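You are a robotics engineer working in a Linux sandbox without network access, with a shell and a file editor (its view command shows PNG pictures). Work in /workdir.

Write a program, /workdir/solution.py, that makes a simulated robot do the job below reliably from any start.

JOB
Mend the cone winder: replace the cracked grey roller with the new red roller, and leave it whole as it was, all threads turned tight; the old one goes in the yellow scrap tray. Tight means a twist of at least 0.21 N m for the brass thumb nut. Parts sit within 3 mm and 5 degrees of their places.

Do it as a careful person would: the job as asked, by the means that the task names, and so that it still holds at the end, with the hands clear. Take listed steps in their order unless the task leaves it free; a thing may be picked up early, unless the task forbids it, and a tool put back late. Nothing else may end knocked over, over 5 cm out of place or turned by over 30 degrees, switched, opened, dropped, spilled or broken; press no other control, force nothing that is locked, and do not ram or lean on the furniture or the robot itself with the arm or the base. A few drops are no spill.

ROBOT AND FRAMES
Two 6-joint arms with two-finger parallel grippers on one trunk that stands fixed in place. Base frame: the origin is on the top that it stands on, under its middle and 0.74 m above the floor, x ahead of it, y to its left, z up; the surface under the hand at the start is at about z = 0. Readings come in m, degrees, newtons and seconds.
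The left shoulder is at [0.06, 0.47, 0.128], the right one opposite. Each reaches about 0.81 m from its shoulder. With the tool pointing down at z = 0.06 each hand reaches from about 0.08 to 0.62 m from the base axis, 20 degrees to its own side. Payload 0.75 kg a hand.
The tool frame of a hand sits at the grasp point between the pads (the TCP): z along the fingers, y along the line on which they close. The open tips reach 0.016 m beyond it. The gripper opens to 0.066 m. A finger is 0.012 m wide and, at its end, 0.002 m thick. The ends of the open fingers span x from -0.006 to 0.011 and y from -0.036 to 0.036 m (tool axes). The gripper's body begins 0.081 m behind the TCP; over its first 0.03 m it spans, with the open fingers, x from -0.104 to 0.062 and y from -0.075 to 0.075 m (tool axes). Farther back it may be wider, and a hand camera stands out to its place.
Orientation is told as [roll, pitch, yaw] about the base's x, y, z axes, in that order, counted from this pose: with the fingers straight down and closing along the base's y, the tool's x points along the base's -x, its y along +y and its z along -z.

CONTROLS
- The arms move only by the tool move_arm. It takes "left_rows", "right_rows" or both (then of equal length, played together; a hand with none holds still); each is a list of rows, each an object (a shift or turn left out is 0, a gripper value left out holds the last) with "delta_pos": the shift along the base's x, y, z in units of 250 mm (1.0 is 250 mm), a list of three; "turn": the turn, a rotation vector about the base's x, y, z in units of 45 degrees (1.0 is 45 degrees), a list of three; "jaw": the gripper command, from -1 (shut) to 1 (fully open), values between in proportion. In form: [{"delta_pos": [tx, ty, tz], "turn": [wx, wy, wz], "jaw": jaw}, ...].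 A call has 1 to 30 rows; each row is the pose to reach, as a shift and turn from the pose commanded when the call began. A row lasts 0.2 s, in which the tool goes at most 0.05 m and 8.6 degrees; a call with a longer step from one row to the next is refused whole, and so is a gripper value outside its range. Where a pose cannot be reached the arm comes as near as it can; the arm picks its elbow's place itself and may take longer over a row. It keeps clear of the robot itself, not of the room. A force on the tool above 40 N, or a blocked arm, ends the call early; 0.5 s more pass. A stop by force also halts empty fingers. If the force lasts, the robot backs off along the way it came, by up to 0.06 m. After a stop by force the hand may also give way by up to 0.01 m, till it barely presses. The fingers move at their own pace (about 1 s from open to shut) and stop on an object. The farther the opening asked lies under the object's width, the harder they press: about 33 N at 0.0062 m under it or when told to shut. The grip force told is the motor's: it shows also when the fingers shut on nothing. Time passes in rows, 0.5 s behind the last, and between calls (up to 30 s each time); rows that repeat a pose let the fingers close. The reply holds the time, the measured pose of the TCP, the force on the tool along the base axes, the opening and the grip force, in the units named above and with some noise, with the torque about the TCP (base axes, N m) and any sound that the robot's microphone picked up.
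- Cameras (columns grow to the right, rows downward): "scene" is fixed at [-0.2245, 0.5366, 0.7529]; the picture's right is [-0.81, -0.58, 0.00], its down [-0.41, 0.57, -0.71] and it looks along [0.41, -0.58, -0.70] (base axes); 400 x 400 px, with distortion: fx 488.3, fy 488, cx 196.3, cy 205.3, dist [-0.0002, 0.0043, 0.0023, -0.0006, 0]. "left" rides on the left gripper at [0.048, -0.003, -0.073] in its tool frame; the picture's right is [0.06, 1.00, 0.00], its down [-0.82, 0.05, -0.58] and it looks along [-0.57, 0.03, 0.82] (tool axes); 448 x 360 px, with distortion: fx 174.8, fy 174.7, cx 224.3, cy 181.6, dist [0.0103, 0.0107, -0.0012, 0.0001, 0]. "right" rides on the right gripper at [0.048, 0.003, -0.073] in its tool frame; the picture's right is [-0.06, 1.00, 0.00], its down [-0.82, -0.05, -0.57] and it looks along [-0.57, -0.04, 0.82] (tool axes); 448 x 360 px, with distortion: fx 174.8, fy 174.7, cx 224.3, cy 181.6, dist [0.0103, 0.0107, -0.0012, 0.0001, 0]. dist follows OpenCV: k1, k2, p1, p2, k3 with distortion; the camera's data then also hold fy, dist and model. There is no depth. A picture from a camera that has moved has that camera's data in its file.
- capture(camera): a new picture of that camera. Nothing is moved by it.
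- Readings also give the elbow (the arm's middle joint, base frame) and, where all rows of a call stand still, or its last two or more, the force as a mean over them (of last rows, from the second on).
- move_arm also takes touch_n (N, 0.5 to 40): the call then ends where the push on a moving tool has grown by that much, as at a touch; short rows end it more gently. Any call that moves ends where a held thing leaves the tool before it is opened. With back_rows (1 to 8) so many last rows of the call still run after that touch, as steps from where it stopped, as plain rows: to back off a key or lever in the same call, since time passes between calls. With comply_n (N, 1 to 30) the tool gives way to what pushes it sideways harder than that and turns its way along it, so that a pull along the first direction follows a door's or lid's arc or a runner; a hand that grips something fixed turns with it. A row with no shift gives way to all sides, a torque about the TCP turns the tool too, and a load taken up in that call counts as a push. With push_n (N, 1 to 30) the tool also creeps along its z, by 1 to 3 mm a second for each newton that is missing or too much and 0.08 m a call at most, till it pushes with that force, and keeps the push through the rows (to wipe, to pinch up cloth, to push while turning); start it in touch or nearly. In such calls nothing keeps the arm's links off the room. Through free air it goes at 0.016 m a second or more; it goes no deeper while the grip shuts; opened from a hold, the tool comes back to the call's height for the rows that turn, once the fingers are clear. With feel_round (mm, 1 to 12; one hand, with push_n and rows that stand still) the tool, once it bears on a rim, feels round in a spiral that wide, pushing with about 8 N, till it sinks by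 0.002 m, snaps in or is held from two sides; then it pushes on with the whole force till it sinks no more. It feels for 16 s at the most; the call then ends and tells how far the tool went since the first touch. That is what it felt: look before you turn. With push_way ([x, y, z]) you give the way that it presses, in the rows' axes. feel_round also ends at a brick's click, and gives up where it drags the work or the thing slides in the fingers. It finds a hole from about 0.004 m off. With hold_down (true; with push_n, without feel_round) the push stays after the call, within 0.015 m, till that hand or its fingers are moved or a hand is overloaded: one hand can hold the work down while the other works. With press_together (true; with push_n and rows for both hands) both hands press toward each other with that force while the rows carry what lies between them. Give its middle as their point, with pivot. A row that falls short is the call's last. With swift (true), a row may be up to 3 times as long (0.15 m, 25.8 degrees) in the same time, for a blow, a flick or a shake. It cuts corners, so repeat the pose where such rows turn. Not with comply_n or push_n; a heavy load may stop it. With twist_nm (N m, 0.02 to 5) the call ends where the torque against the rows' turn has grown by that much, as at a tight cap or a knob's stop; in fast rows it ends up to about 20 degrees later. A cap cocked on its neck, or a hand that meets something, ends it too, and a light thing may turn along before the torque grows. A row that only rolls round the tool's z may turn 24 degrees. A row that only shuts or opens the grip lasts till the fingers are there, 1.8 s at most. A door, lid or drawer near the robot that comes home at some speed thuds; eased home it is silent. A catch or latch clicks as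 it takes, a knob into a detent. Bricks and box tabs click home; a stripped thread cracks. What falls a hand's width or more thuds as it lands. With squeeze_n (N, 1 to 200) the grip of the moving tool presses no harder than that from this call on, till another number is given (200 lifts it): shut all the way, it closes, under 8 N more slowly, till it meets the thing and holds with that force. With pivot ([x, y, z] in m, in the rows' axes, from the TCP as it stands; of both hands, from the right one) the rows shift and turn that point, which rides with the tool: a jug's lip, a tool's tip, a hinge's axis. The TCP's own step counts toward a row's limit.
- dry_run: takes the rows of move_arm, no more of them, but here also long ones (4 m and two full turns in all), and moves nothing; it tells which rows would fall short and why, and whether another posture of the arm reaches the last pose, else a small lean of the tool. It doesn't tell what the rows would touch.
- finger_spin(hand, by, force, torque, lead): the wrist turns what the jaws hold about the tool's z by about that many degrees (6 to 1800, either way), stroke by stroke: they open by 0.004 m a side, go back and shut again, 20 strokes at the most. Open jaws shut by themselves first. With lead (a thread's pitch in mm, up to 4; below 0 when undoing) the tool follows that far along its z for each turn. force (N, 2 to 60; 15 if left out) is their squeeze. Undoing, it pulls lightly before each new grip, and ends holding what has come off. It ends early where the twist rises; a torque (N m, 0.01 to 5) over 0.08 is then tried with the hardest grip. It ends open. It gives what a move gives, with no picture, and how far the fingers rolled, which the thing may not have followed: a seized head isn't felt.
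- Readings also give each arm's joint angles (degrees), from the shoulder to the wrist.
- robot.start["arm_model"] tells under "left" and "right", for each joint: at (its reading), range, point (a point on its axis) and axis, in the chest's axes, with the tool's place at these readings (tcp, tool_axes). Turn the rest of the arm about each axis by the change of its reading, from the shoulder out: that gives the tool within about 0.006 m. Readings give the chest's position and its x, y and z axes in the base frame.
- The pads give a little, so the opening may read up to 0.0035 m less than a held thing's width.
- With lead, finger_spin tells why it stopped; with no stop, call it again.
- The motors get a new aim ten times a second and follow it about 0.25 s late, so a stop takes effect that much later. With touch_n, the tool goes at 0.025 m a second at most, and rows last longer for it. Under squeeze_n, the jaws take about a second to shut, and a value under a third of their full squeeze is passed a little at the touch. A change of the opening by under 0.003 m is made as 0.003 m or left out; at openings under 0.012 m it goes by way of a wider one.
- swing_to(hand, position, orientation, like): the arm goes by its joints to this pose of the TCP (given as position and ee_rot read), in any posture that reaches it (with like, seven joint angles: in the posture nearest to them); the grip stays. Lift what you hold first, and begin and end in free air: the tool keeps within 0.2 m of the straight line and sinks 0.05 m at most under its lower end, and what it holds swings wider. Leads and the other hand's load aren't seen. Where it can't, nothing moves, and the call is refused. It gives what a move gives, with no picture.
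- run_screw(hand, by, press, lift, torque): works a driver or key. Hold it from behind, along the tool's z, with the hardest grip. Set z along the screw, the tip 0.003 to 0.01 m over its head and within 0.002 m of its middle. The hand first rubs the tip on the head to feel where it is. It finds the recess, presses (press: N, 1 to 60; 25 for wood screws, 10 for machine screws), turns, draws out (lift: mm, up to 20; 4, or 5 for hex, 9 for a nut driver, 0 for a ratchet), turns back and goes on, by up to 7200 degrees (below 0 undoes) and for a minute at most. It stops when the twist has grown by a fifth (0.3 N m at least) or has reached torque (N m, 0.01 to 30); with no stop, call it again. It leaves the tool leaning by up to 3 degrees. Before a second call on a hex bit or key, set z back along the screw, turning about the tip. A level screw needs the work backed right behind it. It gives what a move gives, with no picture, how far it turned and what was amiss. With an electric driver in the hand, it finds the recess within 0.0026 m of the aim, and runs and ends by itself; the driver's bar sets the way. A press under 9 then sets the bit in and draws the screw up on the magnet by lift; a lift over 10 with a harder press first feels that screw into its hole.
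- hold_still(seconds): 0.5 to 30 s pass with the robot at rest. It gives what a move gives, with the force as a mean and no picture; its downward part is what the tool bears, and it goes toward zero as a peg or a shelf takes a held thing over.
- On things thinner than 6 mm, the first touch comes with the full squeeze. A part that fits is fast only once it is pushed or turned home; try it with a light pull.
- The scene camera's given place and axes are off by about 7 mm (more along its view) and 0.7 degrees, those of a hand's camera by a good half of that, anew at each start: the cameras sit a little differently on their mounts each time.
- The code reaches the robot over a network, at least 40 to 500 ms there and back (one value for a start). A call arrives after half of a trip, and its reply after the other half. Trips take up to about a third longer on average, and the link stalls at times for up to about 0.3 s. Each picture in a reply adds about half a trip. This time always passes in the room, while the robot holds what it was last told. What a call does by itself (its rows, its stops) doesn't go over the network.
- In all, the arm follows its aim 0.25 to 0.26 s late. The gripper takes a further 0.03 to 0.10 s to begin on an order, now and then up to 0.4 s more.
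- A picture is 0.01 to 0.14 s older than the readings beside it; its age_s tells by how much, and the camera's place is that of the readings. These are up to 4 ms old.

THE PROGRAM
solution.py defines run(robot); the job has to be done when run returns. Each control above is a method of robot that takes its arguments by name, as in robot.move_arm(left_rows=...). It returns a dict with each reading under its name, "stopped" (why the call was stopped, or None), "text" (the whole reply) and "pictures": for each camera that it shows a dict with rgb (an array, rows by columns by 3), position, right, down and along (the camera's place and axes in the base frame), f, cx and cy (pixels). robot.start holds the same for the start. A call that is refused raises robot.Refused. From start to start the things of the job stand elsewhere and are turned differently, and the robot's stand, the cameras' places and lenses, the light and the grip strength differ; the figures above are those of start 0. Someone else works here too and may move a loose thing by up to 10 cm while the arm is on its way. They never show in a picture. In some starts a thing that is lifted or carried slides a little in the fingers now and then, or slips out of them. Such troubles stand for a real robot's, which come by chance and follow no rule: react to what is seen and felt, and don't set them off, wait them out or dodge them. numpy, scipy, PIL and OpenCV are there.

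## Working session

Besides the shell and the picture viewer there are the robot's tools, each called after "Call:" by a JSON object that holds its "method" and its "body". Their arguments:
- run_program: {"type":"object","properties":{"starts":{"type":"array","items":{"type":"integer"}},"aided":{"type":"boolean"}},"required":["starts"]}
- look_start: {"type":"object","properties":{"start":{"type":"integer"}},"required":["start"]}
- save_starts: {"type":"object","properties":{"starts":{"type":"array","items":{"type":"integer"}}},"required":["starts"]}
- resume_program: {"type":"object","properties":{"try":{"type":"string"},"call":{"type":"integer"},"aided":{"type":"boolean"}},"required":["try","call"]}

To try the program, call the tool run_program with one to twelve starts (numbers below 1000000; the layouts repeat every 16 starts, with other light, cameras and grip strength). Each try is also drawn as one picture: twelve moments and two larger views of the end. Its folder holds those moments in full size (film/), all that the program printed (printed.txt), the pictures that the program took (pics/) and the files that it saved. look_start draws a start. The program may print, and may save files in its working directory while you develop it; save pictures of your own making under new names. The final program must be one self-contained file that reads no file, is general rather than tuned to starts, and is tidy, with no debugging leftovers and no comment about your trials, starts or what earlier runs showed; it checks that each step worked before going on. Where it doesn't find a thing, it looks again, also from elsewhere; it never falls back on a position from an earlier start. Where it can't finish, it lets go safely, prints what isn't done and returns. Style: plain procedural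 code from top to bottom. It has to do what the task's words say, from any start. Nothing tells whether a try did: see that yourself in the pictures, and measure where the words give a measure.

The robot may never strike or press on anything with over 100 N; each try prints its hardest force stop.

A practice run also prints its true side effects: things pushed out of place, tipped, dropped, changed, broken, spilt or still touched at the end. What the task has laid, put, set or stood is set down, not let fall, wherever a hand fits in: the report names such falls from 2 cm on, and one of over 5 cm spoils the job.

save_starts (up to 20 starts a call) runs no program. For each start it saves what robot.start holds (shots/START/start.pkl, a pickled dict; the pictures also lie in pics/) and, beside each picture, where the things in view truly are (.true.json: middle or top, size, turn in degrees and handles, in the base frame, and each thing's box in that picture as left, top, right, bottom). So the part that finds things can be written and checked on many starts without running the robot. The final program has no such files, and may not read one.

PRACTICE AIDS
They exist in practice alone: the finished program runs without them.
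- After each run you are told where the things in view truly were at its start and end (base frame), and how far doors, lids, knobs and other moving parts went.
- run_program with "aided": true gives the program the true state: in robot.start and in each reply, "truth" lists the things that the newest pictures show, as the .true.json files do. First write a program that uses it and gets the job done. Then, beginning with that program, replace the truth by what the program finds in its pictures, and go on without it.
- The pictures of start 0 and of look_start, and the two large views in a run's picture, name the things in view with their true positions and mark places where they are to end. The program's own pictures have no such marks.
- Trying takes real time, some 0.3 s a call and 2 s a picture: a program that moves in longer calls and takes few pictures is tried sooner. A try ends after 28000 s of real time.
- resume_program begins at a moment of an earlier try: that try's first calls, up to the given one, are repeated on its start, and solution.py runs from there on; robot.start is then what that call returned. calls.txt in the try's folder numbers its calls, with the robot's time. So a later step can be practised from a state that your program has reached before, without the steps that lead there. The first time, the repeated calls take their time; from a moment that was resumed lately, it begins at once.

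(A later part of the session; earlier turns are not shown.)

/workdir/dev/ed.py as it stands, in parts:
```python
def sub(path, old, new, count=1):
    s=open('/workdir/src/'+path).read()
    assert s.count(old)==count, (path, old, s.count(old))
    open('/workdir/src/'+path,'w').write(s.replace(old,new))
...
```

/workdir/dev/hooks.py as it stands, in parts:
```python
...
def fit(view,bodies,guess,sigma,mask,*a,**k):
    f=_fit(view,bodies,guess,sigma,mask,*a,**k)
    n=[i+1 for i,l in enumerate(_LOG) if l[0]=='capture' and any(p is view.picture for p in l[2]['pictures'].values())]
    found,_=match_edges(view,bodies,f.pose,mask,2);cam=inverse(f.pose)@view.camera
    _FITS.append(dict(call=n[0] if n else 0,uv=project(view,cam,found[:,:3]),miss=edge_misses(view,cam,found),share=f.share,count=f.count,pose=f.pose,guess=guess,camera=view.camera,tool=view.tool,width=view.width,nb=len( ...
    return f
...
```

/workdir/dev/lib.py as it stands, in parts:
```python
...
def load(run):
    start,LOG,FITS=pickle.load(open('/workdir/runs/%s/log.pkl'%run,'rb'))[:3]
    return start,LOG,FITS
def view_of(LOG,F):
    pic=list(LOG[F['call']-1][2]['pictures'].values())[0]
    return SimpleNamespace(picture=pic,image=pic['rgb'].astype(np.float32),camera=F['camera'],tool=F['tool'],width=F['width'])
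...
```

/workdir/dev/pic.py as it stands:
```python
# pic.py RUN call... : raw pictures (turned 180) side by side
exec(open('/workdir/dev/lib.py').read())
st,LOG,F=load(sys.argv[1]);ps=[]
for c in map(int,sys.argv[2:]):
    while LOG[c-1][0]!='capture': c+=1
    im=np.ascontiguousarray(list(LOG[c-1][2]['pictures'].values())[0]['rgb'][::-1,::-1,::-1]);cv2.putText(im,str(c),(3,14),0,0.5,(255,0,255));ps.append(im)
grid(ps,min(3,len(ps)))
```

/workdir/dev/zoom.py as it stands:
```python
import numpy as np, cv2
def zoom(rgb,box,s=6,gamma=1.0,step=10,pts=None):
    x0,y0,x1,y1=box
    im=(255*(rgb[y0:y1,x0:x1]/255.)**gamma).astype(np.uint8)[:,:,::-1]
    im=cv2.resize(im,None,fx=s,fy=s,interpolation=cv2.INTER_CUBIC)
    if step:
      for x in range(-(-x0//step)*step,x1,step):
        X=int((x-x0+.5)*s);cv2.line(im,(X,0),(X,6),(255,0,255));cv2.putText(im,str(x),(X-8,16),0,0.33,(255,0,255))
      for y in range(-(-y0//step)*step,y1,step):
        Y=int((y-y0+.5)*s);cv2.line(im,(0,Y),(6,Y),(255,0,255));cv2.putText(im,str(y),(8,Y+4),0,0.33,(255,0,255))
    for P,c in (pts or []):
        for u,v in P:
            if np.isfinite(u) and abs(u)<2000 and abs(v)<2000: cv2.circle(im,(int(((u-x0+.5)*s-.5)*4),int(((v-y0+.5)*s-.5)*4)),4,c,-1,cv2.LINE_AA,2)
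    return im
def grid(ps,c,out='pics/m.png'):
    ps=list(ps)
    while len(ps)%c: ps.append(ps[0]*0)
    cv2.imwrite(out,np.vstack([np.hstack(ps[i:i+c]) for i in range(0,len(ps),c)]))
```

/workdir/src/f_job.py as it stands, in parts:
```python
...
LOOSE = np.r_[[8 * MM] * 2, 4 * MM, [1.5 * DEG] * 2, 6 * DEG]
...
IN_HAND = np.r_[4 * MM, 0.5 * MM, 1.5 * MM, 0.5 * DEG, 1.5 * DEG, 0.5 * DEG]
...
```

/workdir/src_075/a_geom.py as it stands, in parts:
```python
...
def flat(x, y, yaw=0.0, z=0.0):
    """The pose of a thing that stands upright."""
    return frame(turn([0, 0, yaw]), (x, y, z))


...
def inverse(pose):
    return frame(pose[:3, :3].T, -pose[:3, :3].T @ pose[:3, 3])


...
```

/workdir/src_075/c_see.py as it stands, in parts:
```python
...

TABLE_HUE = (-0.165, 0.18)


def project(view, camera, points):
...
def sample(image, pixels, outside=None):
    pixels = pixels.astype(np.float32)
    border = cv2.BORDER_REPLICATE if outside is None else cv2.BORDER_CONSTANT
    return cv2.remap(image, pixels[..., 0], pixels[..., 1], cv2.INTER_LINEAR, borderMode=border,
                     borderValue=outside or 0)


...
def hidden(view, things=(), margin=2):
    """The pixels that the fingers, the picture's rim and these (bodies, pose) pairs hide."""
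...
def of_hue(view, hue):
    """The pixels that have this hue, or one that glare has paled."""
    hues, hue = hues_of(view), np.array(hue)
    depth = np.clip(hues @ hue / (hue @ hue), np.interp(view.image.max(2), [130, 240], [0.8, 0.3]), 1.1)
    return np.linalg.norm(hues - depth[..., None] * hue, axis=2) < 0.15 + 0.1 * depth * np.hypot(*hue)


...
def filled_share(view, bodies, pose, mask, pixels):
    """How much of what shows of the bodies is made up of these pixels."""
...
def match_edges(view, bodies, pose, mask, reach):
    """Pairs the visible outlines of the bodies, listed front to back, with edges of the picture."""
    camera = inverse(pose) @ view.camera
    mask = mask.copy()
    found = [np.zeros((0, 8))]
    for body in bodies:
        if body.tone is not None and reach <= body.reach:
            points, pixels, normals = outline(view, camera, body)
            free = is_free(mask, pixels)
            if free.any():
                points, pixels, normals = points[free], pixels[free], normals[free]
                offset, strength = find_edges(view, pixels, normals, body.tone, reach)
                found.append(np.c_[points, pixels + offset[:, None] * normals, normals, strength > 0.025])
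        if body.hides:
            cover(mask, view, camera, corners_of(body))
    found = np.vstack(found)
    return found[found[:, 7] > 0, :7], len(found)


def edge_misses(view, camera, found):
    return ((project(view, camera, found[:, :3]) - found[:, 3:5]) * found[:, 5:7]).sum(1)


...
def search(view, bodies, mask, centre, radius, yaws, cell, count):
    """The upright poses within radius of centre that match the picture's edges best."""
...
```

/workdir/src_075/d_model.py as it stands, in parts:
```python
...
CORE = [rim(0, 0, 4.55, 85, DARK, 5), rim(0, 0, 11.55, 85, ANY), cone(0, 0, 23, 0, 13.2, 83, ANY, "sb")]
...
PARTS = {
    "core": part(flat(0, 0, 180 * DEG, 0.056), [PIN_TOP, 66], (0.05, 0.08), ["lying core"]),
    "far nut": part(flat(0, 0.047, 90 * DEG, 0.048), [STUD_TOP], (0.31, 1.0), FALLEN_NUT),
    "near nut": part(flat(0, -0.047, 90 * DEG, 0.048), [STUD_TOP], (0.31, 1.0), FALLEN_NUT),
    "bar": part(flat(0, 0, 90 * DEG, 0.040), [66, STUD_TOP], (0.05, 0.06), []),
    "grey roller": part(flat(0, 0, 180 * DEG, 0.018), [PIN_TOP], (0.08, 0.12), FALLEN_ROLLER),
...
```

View /workdir/pics/m.png

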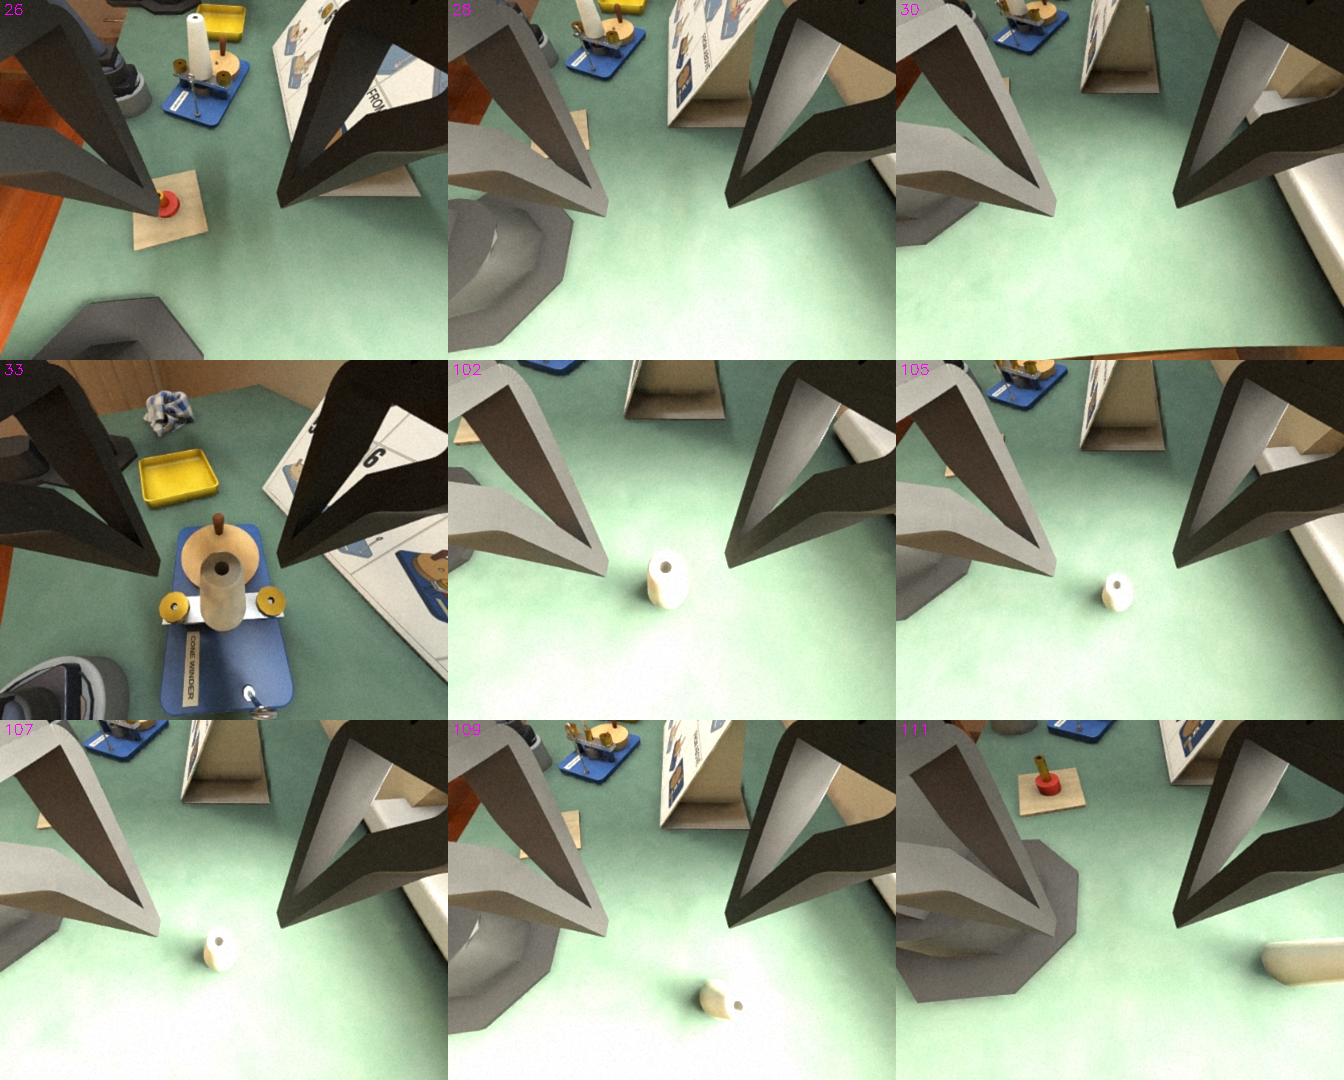

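```bash
cd /workdir; cat > dev/glare.py <<'E'
exec(open('/workdir/dev/lib.py').read())
import re
out=[]
for f in sorted(glob.glob('runs/0[5-9]*/trace.txt')):
    if int(f[5:8]) not in (57,61,62,70,78,79): continue
    run=f.split('/')[1]
    L=pickle.load(open('runs/%s/log.pkl'%run,'rb'));LOG,F=L[1],L[2]
    row=[];name=None;cur=None;lo={}
    for l in open(f):
        m=re.search(r"set_down \['(.*)'\]",l)
        if m: name=m.group(1)
        m=re.search(r"close_in \['(.*)'\]",l)
        if m: cur=m.group(1)
        m=re.search(r"loose (core|bar) .*? f\d+ ([\d.]+)/(\d+)",l)
        if m: lo[m.group(1)]=min(lo.get(m.group(1),1),float(m.group(2)))
        m=re.search(r"^\s*(\d+) +(stands f(\d+)|XX check_place)",l)
        if m and name in('core','bar'):
            c=int(m.group(1));fs=[x for x in F if x['call']==c]
            im=list(LOG[c-1][2]['pictures'].values())[0]['rgb']
            row.append('%s %s %.2f/%.2f'%(name,np.median(im[80:140,150:300].reshape(-1,3),axis=0).astype(int),fs[0]['share'],fs[1]['share']))
    out.append((min(lo.values(),default=0),run,row,lo))
for o in sorted(out)[:22]: print(o[1],o[2],o[3])
E
python3 dev/glare.py
```

```text
062_start46 ['core [119 139 118] 0.81/0.62'] {}
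070_start68 ['core [134 161 143] 0.83/0.62'] {}
079_start89 ['core [117 154 142] 0.82/0.67'] {'core': 0.64, 'bar': 0.41}
079_start95 ['core [103 132 114] 0.85/0.63'] {'core': 0.65, 'bar': 0.41}
079_start100 ['core [102 135 123] 0.90/0.62', 'bar [105 138 127] 0.98/0.80'] {'core': 0.71, 'bar': 0.48}
079_start90 ['core [251 252 243] 0.39/0.43'] {'core': 0.48}
079_start91 ['core [125 160 150] 0.77/0.59', 'bar [117 150 141] 0.93/0.79'] {'core': 0.53, 'bar': 0.92}
070_start71 ['core [171 218 202] 0.68/0.58', 'bar [165 209 195] 0.77/0.87'] {'bar': 0.77, 'core': 0.62}
079_start97 ['core [175 205 163] 0.80/0.56', 'bar [158 188 148] 0.94/0.79'] {'bar': 0.66, 'core': 0.62}
079_start92 ['core [168 199 165] 0.76/0.65', 'bar [150 178 148] 0.99/0.84'] {'bar': 0.79, 'core': 0.63}
062_start53 ['core [134 173 160] 0.81/0.68', 'bar [131 171 159] 0.99/0.80'] {'bar': 0.88, 'core': 0.64}
070_start67 ['core [145 185 168] 0.80/0.65', 'bar [132 172 154] 0.92/0.77'] {'bar': 0.89, 'core': 0.64}
070_start74 ['core [147 169 137] 0.80/0.62', 'bar [156 181 149] 0.97/0.79'] {'bar': 0.96, 'core': 0.64}
078_start80 ['core [186 240 225] 0.72/0.62', 'bar [191 247 228] 0.72/0.61'] {'bar': 0.78, 'core': 0.64}
070_start76 ['core [147 181 154] 0.81/0.64', 'bar [149 184 157] 0.94/0.85'] {'bar': 0.75, 'core': 0.65}
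078_start85 ['core [159 186 155] 0.78/0.62', 'bar [142 168 139] 0.98/0.80'] {'bar': 0.95, 'core': 0.65}
079_start98 ['core [149 188 179] 0.80/0.69', 'bar [135 170 162] 0.96/0.83'] {'core': 0.65, 'bar': 0.75}
061_start42 ['core [190 216 176] 0.74/0.64', 'bar [194 221 181] 0.89/0.87'] {'bar': 0.94, 'core': 0.66}
079_start94 ['core [143 169 138] 0.80/0.60', 'bar [133 158 130] 0.99/0.80'] {'core': 0.68, 'bar': 0.66}
062_start47 ['core [158 182 148] 0.77/0.65', 'bar [152 172 139] 0.97/0.83'] {'bar': 1, 'core': 0.67}
062_start55 ['core [207 244 208] 0.79/0.62', 'bar [193 229 195] 0.85/0.84'] {'bar': 0.78, 'core': 0.67}
062_start56 ['core [178 211 201] 0.80/0.66', 'bar [185 223 214] 0.86/0.69'] {'bar': 0.67, 'core': 0.73}
```

```bash
cd /workdir; cat > dev/glare2.py <<'E'
exec(open('/workdir/dev/lib.py').read())
L=pickle.load(open('runs/079_start90/log.pkl','rb'));LOG,F=L[1],L[2]
ps=[]
for c in (92,99,102,105,107,109):
    f=[x for x in F if x['call']==c][0];v=view_of(LOG,f)
    guess=f['guess'] if c==92 else flat(0.396,-0.56,0,0.001)
    r=fit(v,CORE,guess,LOOSE if c>92 else IN_HAND,hidden(v),(5,3,2,2))
    found,n=match_edges(v,CORE,r.pose,hidden(v),2);cam=inverse(r.pose)@v.camera
    print(c,'%.2f/%d'%(r.share,r.count),n,len(found),(r.pose[:3,3]*1e3).round(1),'fill %.2f'%filled_share(v,CORE,r.pose,hidden(v),of_hue(v,PARTS['core'].hue)))
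    uv=project(v,cam,found[:,:3]);m=edge_misses(v,cam,found);c0=uv.mean(0).astype(int);x0,y0=np.clip(c0-70,0,[308,220])
    im=cv2.resize(np.uint8(np.clip((v.image[y0:y0+140,x0:x0+140,::-1]-155)*2.55,0,255)),None,fx=3,fy=3,interpolation=cv2.INTER_NEAREST)
    for p,e in zip(found[:,3:5],m): cv2.circle(im,tuple(((p-[x0,y0]+0.5)*3).astype(int)),1,(255,0,0) if abs(e)<0.7 else (0,0,255),-1)
    ps.append(im)
grid(ps,3)
E
python3 dev/glare2.py
```

```text
92 0.61/94 153 112 [ 395.1 -562.    21.4] fill 0.78
99 0.40/56 141 71 [ 395.4 -560.4    0.3] fill 0.81
102 0.44/44 99 60 [ 395.5 -560.8    1.1] fill 0.86
105 0.49/34 69 53 [ 395.4 -560.2    2.9] fill 0.86
107 0.39/30 76 41 [ 395.4 -560.4    0.9] fill 0.86
109 0.39/35 88 50 [ 395.1 -559.9    0.7] fill 0.71
```

View /workdir/pics/m.png

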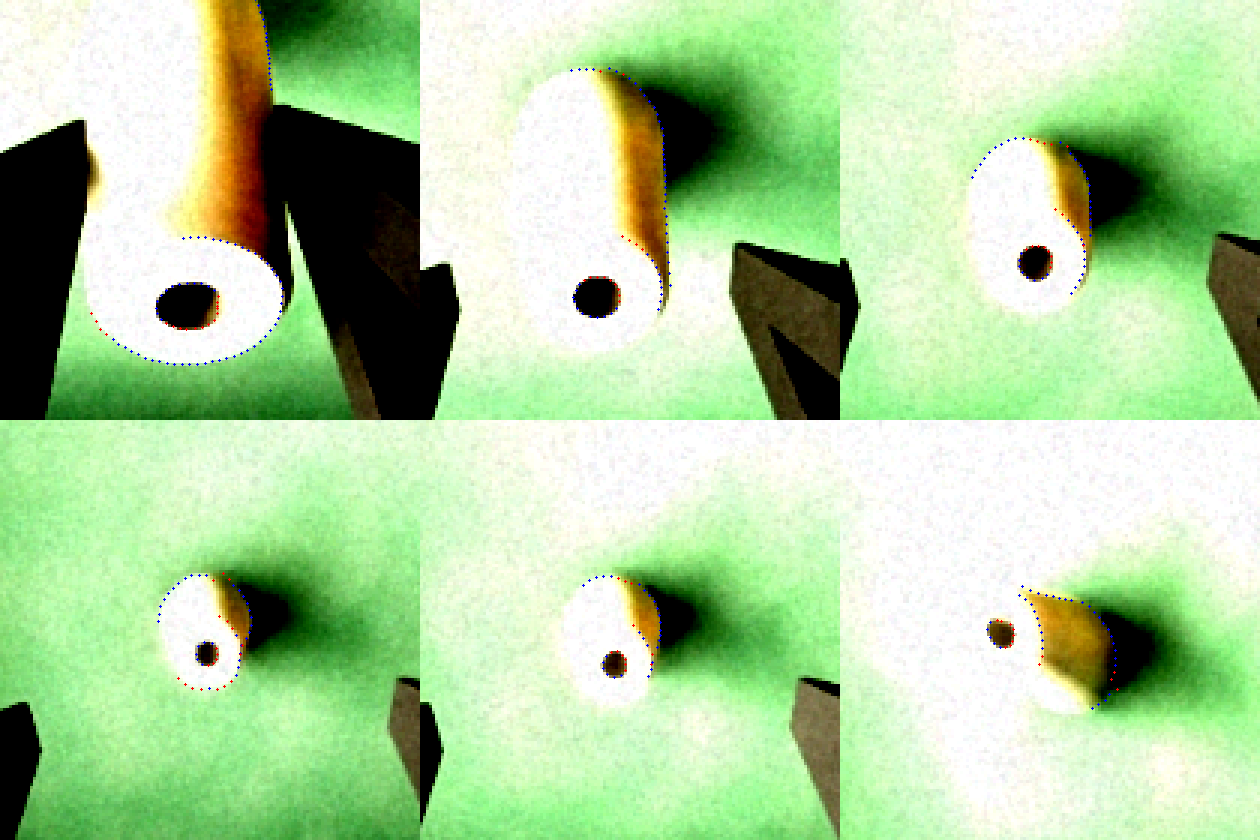

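```bash
cd /workdir; python3 - <<'E'
exec(open('dev/ed.py').read())
sub('c_see.py','''                found.append(np.c_[points, pixels + offset[:, None] * normals, normals, strength > 0.025])
''','''                sharp = strength > 0.025
                washed_out = ~sharp & (sample(view.image, pixels[None])[0].mean(1) > GLARE)
                found.append(np.c_[points, pixels + offset[:, None] * normals, normals, sharp][~washed_out])
''')
sub('c_see.py','''TABLE_HUE = (-0.165, 0.18)
''','''TABLE_HUE = (-0.165, 0.18)
GLARE = 235  # the brightness from which edges fade
''')
E
python3 dev/glare2.py; ./mk.sh; awk '$1>=745 && $1<=805' runs/079_start89/trace.txt | cut -c1-190
```

```text
92 0.84/94 112 112 [ 395.1 -562.    21.4] fill 0.78
99 0.78/56 71 71 [ 395.4 -560.4    0.3] fill 0.81
102 0.73/44 60 60 [ 395.5 -560.8    1.1] fill 0.86
105 0.64/34 53 53 [ 395.4 -560.2    2.9] fill 0.86
107 0.73/30 41 41 [ 395.4 -560.4    0.9] fill 0.86
109 0.71/35 50 50 [ 395.1 -559.9    0.7] fill 0.71
 745    grip True f1586 0.45/113 [0.0 -0.3 0.7 | -0.1 -0.4 -0.2]
 745    look f1587 1.00/252 W [204.5 -0.8 0.3 | 0.1 -0.0 -86.2] held 0.45/113 grip [0.0 -0.3 0.7 | -0.1 -0.4 -0.2] seat [0.7 0.3 69.2 | 0.4 -0.4 0.2]
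 746  grip True f1591 0.44/117 [0.0 -0.3 0.7 | -0.1 -0.3 -0.2]
 746  set_down ['bar']
 747   !! DROP bar at [ 195. -178.   94.]
 749   XX go_over: the bar slipped
 749 recover ['bar']
 750 park ['bar']
 750  take_from_table ['bar']
 750   locate ['bar']
 750    close_in ['bar']
 753     loose  none, best ['f1593 0.25/40 [ 177 -201    2]', 'f1594 0.21/33 [ 174 -191    2]']
 756    loose bar [179 -28  14] 90 f1607 0.46/30; bar [211 -27  14] 71 f1605 0.45/22 
 756    close_in ['bar']
 758     loose  none, best ['f1636 0.87/104 [213 -37  38]', 'f1635 0.87/103 [213 -37  39]']
 758    close_in ['bar']
 760     loose bar [212 -18  17] 54 f1693 0.58/68; bar [218 -22  18] 53 f1690 0.55/66 
 761     reach yaw 54 tilt 40
 764     loose bar [211 -37   3] 50 f1754 0.61/87 
 764     no reach
 766     loose bar [184 -74  22] 48 f1845 0.68/203 
 767     reach yaw 48 tilt 15
 771   slide True [0.1 -0.4 0.5 | 0.0 -0.1 0.2] w 41.0 F [1 2 7] b 0.0 Tz -0.13
 771   settle True [0.1 -0.4 0.5 | 0.0 -0.1 0.2]
 773   XX take_from_table: the fingers missed the bar
 773 recover ['bar']
 776  look f1884 0.92/316 W [204.7 -1.0 0.0 | 0.1 0.1 -86.2]
 778  look f1885 0.94/363 W [204.8 -1.0 -0.0 | 0.1 0.2 -86.2]
 778  seat bar f1893 0.27/43 False
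 778 park ['bar']
 778  take_from_table ['bar']
 778   locate ['bar']
 778    close_in ['bar']
 780     loose  none, best ['f1921 0.58/60 [189 -53   2]', 'f1948 0.56/57 [191 -38   2]']
 783    loose bar [203 -28  15] 53 f1968 0.52/41; bar [214 -13  15] 53 f1969 0.54/35 
 783    close_in ['bar']
 785     loose bar [212 -15  15] 53 f1987 0.55/59; bar [202 -29  13] 53 f1985 0.51/63 
 786     reach yaw 53 tilt 40
 789     loose  none, best ['f2081 0.74/86 [223 -14  -2]', 'f2066 0.73/93 [228 -17   3]']
 792    loose bar [237  15  14] 53 f2123 0.43/35 
 792    close_in ['bar']
 794     loose bar [221  -9  14] 42 f2159 0.72/93 
 794     no reach
 796    loose bar [237  25  14] 56 f2209 0.53/25; bar [206 -20   3] 57 f2199 0.50/28 
 796    close_in ['bar']
 798     loose bar [215 -21  17] 40 f2237 0.70/92; bar [211 -16  15] 53 f2223 0.55/77 
 798     no reach
 800    loose  none, best ['f2284 0.62/21 [ 332 -136    3]', 'f2286 0.35/38 [ 129 -286    1]']
 802    loose  none, best ['f2302 0.26/37 [ 132 -533    1]', 'f2303 0.25/38 [ 122 -544    3]']
 802    push_clear ['bar', 'bar']
 802    pushed False from [221.  -9.  14.] to [184. -74.  22.] tool yaw 90 axis [-0.02 -0.17]
 802    push_clear ['bar', 'bar']
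 802    pushed False from [215. -21.  17.] to [184. -74.  22.] tool yaw 90 axis [-0.02 -0.17]
 802    XX locate: the bar is not to be seen within reach
 802 recover ['bar']
 802 park ['bar']
 802  take_from_table ['bar']
 802   locate ['bar']
 802    close_in ['bar']
 804     loose bar [184 -52   1] 54 f2308 0.51/56 
 804     no reach
```

```bash
cd /workdir; python3 dev/pic.py 079_start89 753 758 760 776 785 796; cp pics/m.png pics/m1.png; awk '$1>=598 && $1<=690' runs/079_start95/trace.txt | cut -c1-170; python3 dev/pic.py 079_start95 607 612 620 626 640 670
```

```text
 598    look f1891 1.00/245 W [193.9 -136.3 0.4 | 0.1 0.0 -97.2] held 0.78/181 grip [0.0 -0.0 0.3 | 0.2 0.2 -0.3] seat [0.0 -0.2 67.8 | -0.1 0.1 -0.4]
 599  set_down ['bar']
 601   !! DROP bar at [ 238. -452.   51.]
 603   XX go_over: the bar slipped
 603 recover ['bar']
 604 park ['bar']
 604  take_from_table ['bar']
 604   locate ['bar']
 604    close_in ['bar']
 607     loose  none, best ['f1899 0.30/34 [ 252 -424    2]', 'f1897 0.28/31 [ 261 -426    3]']
 610    loose bar [ 165 -152   16] 82 f1907 0.49/20 
 610    close_in ['bar']
 612     loose  none, best ['f1954 0.46/47 [ 176 -157   -1]', 'f1963 0.46/43 [ 175 -160    0]']
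 614    loose  none, best ['f1986 0.38/29 [ 384 -307    4]', 'f1989 0.35/25 [ 396 -308    3]']
 616    loose bar [ 200 -373   -4] 83 f1994 0.62/81; bar [ 200 -365   -1] 84 f1992 0.57/74 
 616    close_in ['bar']
 618     loose bar [ 199 -367   -8] 83 f2009 0.64/84; bar [ 199 -367   -7] 83 f2010 0.63/83 
 619     reach yaw 83 tilt 0
 622     loose bar [ 203 -364   10] 81 f2071 0.90/176; bar [ 201 -359   -4] 83 f2066 0.74/149 
 623     reach yaw 81 tilt 0
 625     loose bar [ 203 -364   14] 82 f2119 0.95/219; bar [ 202 -361    2] 83 f2121 0.81/176 
 626     reach yaw 82 tilt 0
 630   slide True [1.1 -0.3 -0.5 | -0.2 0.3 -0.1] w 40.9 F [ 1 -1  8] b 0.1 Tz -0.03
 632   settle True [-0.3 -0.2 -0.4 | -0.3 0.4 0.1]
 634   XX take_from_table: the fingers missed the bar
 634 recover ['bar']
 634 park ['bar']
 634  take_from_table ['bar']
 634   locate ['bar']
 634    close_in ['bar']
 637     loose bar [ 184 -365   -7] 73 f2170 0.74/95; bar [ 186 -362    0] 81 f2126 0.55/76 
 638     reach yaw 73 tilt 0
 641     loose  none, best ['f2232 0.77/172 [ 180 -376    2]', 'f2226 0.76/158 [ 180 -376    0]']
 644    loose bar [ 185 -373    1] 81 f2240 0.55/60; bar [ 187 -363    4] 81 f2236 0.54/59 
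 644    close_in ['bar']
 646     loose bar [ 184 -367    1] 72 f2298 0.76/78; bar [ 187 -363    4] 81 f2254 0.51/57 
 647     reach yaw 72 tilt 0
 650     loose bar [ 181 -370    6] 53 f2353 0.76/159 
 653     reach yaw 53 tilt 15
 656     !! move_arm t=1249.8 stopped=None right hand out of reach, approached as far as the arm can: row 5 (row 5: the arm would meet the robot's body; short by 0.008 m 
 657     loose  none, best ['f2386 0.69/66 [ 182 -362    2]', 'f2393 0.66/63 [ 181 -362    9]']
 660    loose bar [ 188 -362    3] 82 f2419 0.50/67; bar [ 187 -372    0] 82 f2421 0.46/63 
 662    loose  none, best ['f2437 0.38/29 [ 384 -307    3]', 'f2438 0.36/25 [ 397 -308    3]']
 664    loose  none, best ['f2449 0.37/41 [ 308 -178   14]', 'f2459 0.37/38 [ 299 -171   32]']
 666    loose  none, best ['f2464 0.43/65 [350 -60   1]', 'f2462 0.41/65 [349 -47   4]']
 666    XX locate: the bar is not to be seen within reach
 666 recover ['bar']
 668  look f2478 0.99/344 W [193.7 -136.4 0.3 | 0.1 0.2 -97.1]
 670  look f2479 0.99/347 W [193.7 -136.4 0.3 | 0.1 0.1 -97.1]
 670  seat bar f2487 0.19/27 False
 670 park ['bar']
 670  take_from_table ['bar']
 670   locate ['bar']
 670    close_in ['bar']
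 672     loose bar [ 187 -365   -1] 83 f2513 0.70/92; bar [ 187 -363    0] 80 f2489 0.54/76 
 673     reach yaw 83 tilt 0
 676     loose bar [ 187 -372   14] 81 f2543 0.77/190 
 677     reach yaw 81 tilt 0
 679     loose bar [ 187 -374   14] 81 f2598 0.75/209 
 680     reach yaw 81 tilt 0
 684   slide False [0.5 1.8 -0.3 | 0.2 0.0 -0.1] w 41.2 F [-3 -2 17] b 12.1 Tz -0.07
 686   XX take_from_table: the fingers missed the bar
 686 recover ['bar']
 686 park ['bar']
 686  take_from_table ['bar']
 686   locate ['bar']
 686    close_in ['bar']
 689     loose bar [ 209 -365    7] 106 f2664 0.66/76 
 690     reach yaw 106 tilt 15
```

View /workdir/pics/m1.png

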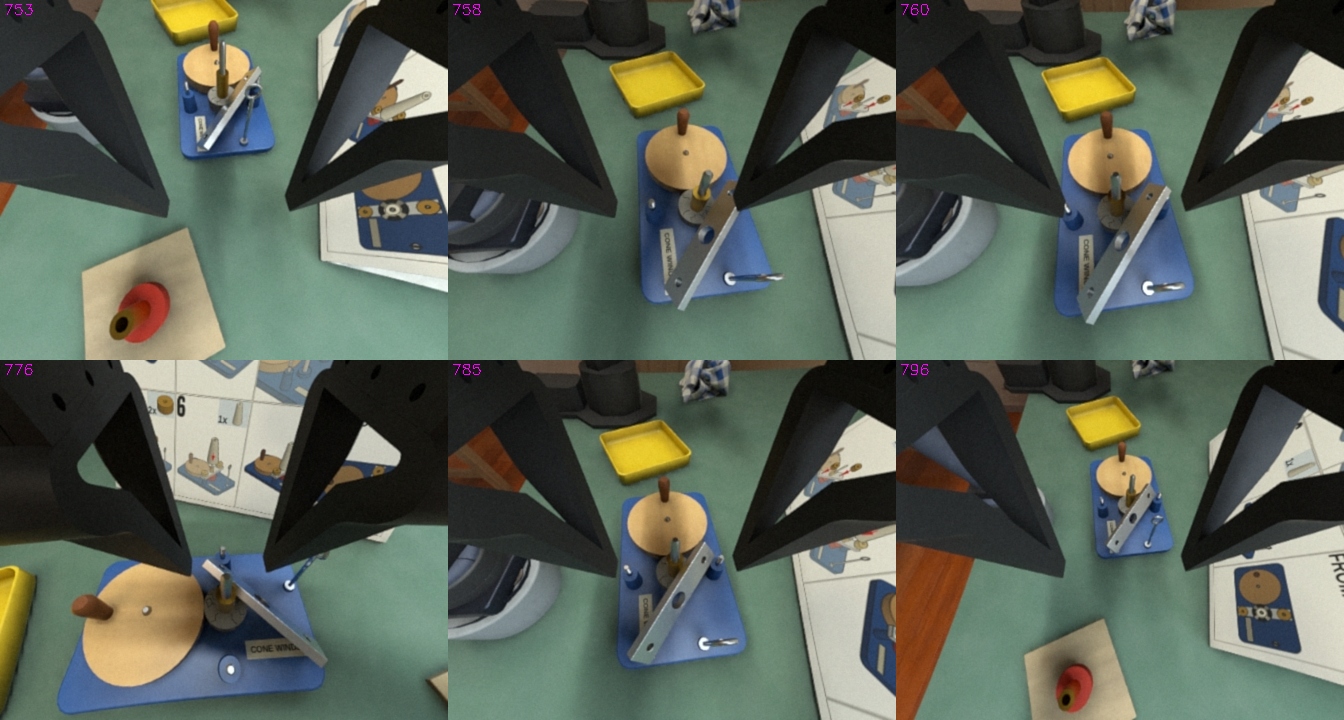

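View /workdir/pics/m.png

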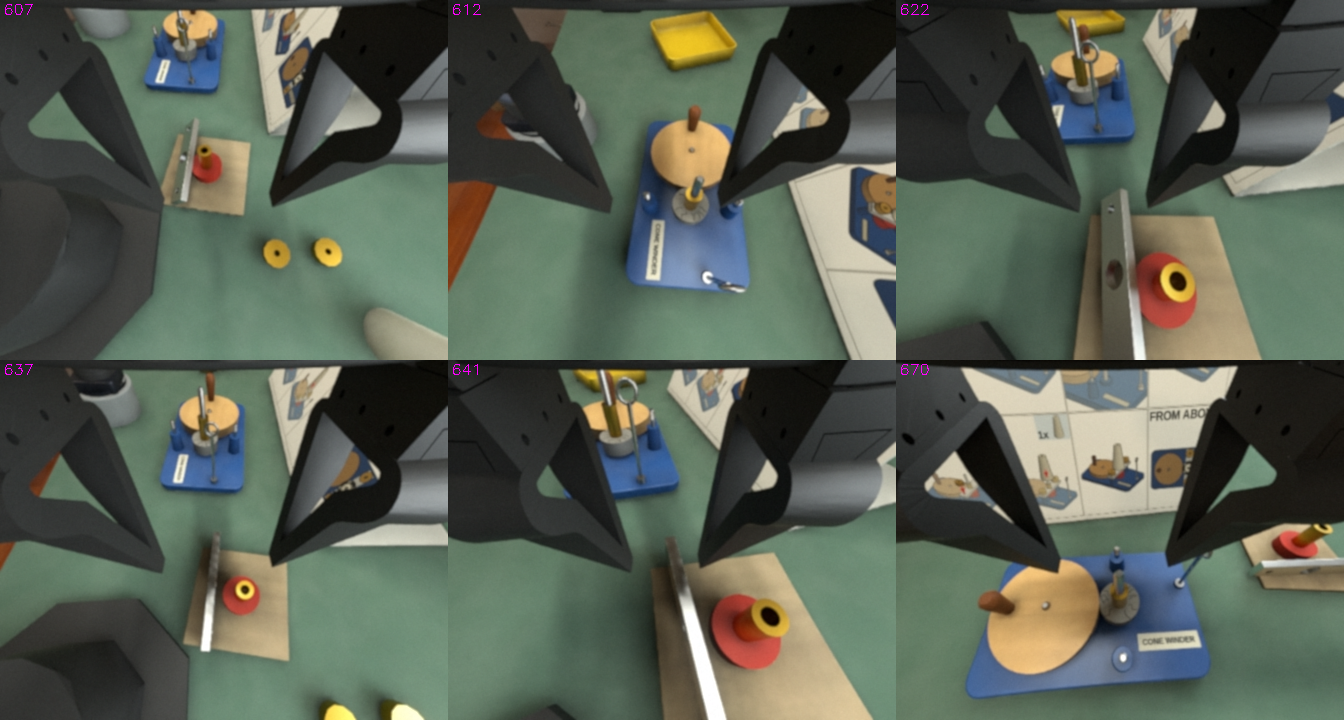

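```bash
cd /workdir; for r in 057 061 062 070 078 079; do grep -H -A1 "held thing left" runs/${r}_*/trace.txt | grep -o "runs/[0-9]*_start[0-9]*.*XX.*slipped" | sed 's/\/trace.txt- *[0-9]* *XX//' ; done | sed 's/runs\///' ; awk '$1>=1478 && $1<=1560' runs/079_start97/trace.txt | cut -c1-150 | head -50; grep -n "pushed" runs/079_start97/trace.txt | tail -12 | cut -c1-150
```

```text
057_start38 go_over: the bar slipped
057_start39 set_down: the bar slipped
061_start41 go_over: the red roller slipped
062_start45 go_over: the core slipped
062_start46 go_over: the far nut slipped
070_start68 go_over: the far nut slipped
070_start69 go_over: the red roller slipped
070_start74 go_over: the bar slipped
070_start75 go_over: the bar slipped
070_start75 take_from_table: the near nut slipped
078_start78 go_over: the grey roller slipped
078_start78 take_from_table: the near nut slipped
078_start85 go_over: the far nut slipped
078_start88 go_over: the near nut slipped
078_start88 take_from_table: the upturned nut slipped
078_start88 take_from_table: the nut on its rim slipped
078_start88 take_from_table: the near nut slipped
079_start97 go_over: the upturned nut slipped
079_start97 go_over: the upturned nut slipped
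1478   !! DROP core at [137. -74. 112.]
1479   !! move_arm t=2867.8 stopped=None heard: thud
1480   XX go_over: the core slipped
1480 recover ['core']
1483  look f2546 0.98/240 W [138.6 -74.1 0.6 | 0.2 -0.1 -94.9]
1485  look f2547 0.99/285 W [138.7 -74.1 0.7 | 0.3 -0.2 -95.0]
1485  seat core f2553 0.16/24 False
1485 refit ['core']
1485  take_from_table ['core']
1485   locate ['core']
1485    close_in ['core']
1487     loose  none, best ['f2580 0.54/35 [ 129 -101   14]', 'f2586 0.53/37 [133 -97  32]']
1490    loose lying core [ 26 -44  13] -26 f2655 0.48/15 
1490    close_in ['core']
1492     loose core [ 28 -38   8] -17 f2680 0.62/20 
1507     no reach
1509    loose  none, best ['f2788 0.67/43 [359   6   0]', 'f2796 0.46/51 [20 -8 31]']
1511    loose  none, best ['f2859 0.51/42 [ 186 -251    2]', 'f2840 0.46/33 [ 327 -172    3]']
1513    loose lying core [  65 -386    2] 174 f2894 0.44/41; lying core [  95 -115   14] 81 f2901 0.62/16 
1513    close_in ['core']
1515     loose lying core [  77 -359    2] -5 f2944 1.00/20 
1533     no reach
1533    close_in ['core']
1535     loose lying core [  92 -111   15] -89 f3037 0.53/28; lying core [ 92 -99  13] 80 f3021 0.53/29 
1535     no reach
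1537    loose lying core [ 126 -538    2] -131 f3055 0.45/46 
1537    close_in ['core']
1539     loose lying core [ 120 -536    3] -130 f3078 0.54/37; lying core [ 123 -538    4] -130 f3072 0.52/37 
1557     no reach
1557    push_clear ['core', 'core']
1557    pushed False from [ 28. -38.   8.] to [137. -74.   0.] tool yaw 90 axis [-0.   -0.17]
1557    push_clear ['core', 'lying core']
607:1673    pushed False from [ 116. -106.   16.] to [ 63. -63.  15.] tool yaw 90 axis [-0.   -0.18]
609:1713    pushed False from [  62. -359.    2.] to [ 63. -63.  15.] tool yaw 90 axis [-0.   -0.18]
611:1753    pushed False from [ 121. -536.    4.] to [ 63. -63.  15.] tool yaw 90 axis [-0.   -0.18]
641:1870    pushed False from [  66. -359.    3.] to [ 63. -63.  15.] tool yaw 90 axis [-0.   -0.18]
643:1870    pushed False from [ 111. -110.    2.] to [ 63. -63.  15.] tool yaw 90 axis [-0.   -0.18]
645:1870    pushed False from [ 32. -40.  13.] to [ 63. -63.  15.] tool yaw 90 axis [-0.   -0.18]
647:1910    pushed False from [ 123. -538.    3.] to [ 63. -63.  15.] tool yaw 90 axis [-0.   -0.18]
673:2012    pushed False from [  76. -359.    2.] to [ 63. -63.  15.] tool yaw 90 axis [ 0.   -0.17]
675:2052    pushed False from [ 120. -537.    4.] to [ 63. -63.  15.] tool yaw 90 axis [ 0.   -0.17]
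699:2152    pushed False from [  65. -359.    3.] to [ 63. -63.  15.] tool yaw 90 axis [ 0.   -0.18]
701:2192    pushed False from [ 123. -538.    4.] to [ 63. -63.  15.] tool yaw 90 axis [ 0.   -0.18]
730:2283    pushed False from [ 123. -538.    3.] to [ 63. -63.  15.] tool yaw 90 axis [-0.   -0.17]
```

```bash
cd /workdir; grep -n "pushed True\|thud" runs/079_start97/trace.txt | cut -c1-150; python3 dev/pic.py 079_start97 1483 1487 1490 1492 1509 1535
```

```text
555:1479   !! move_arm t=2867.8 stopped=None heard: thud
589:1617    pushed True from [  92. -111.   15.] to [ 63. -63.  15.] tool yaw 1 axis [ 0.26 -0.01]
```

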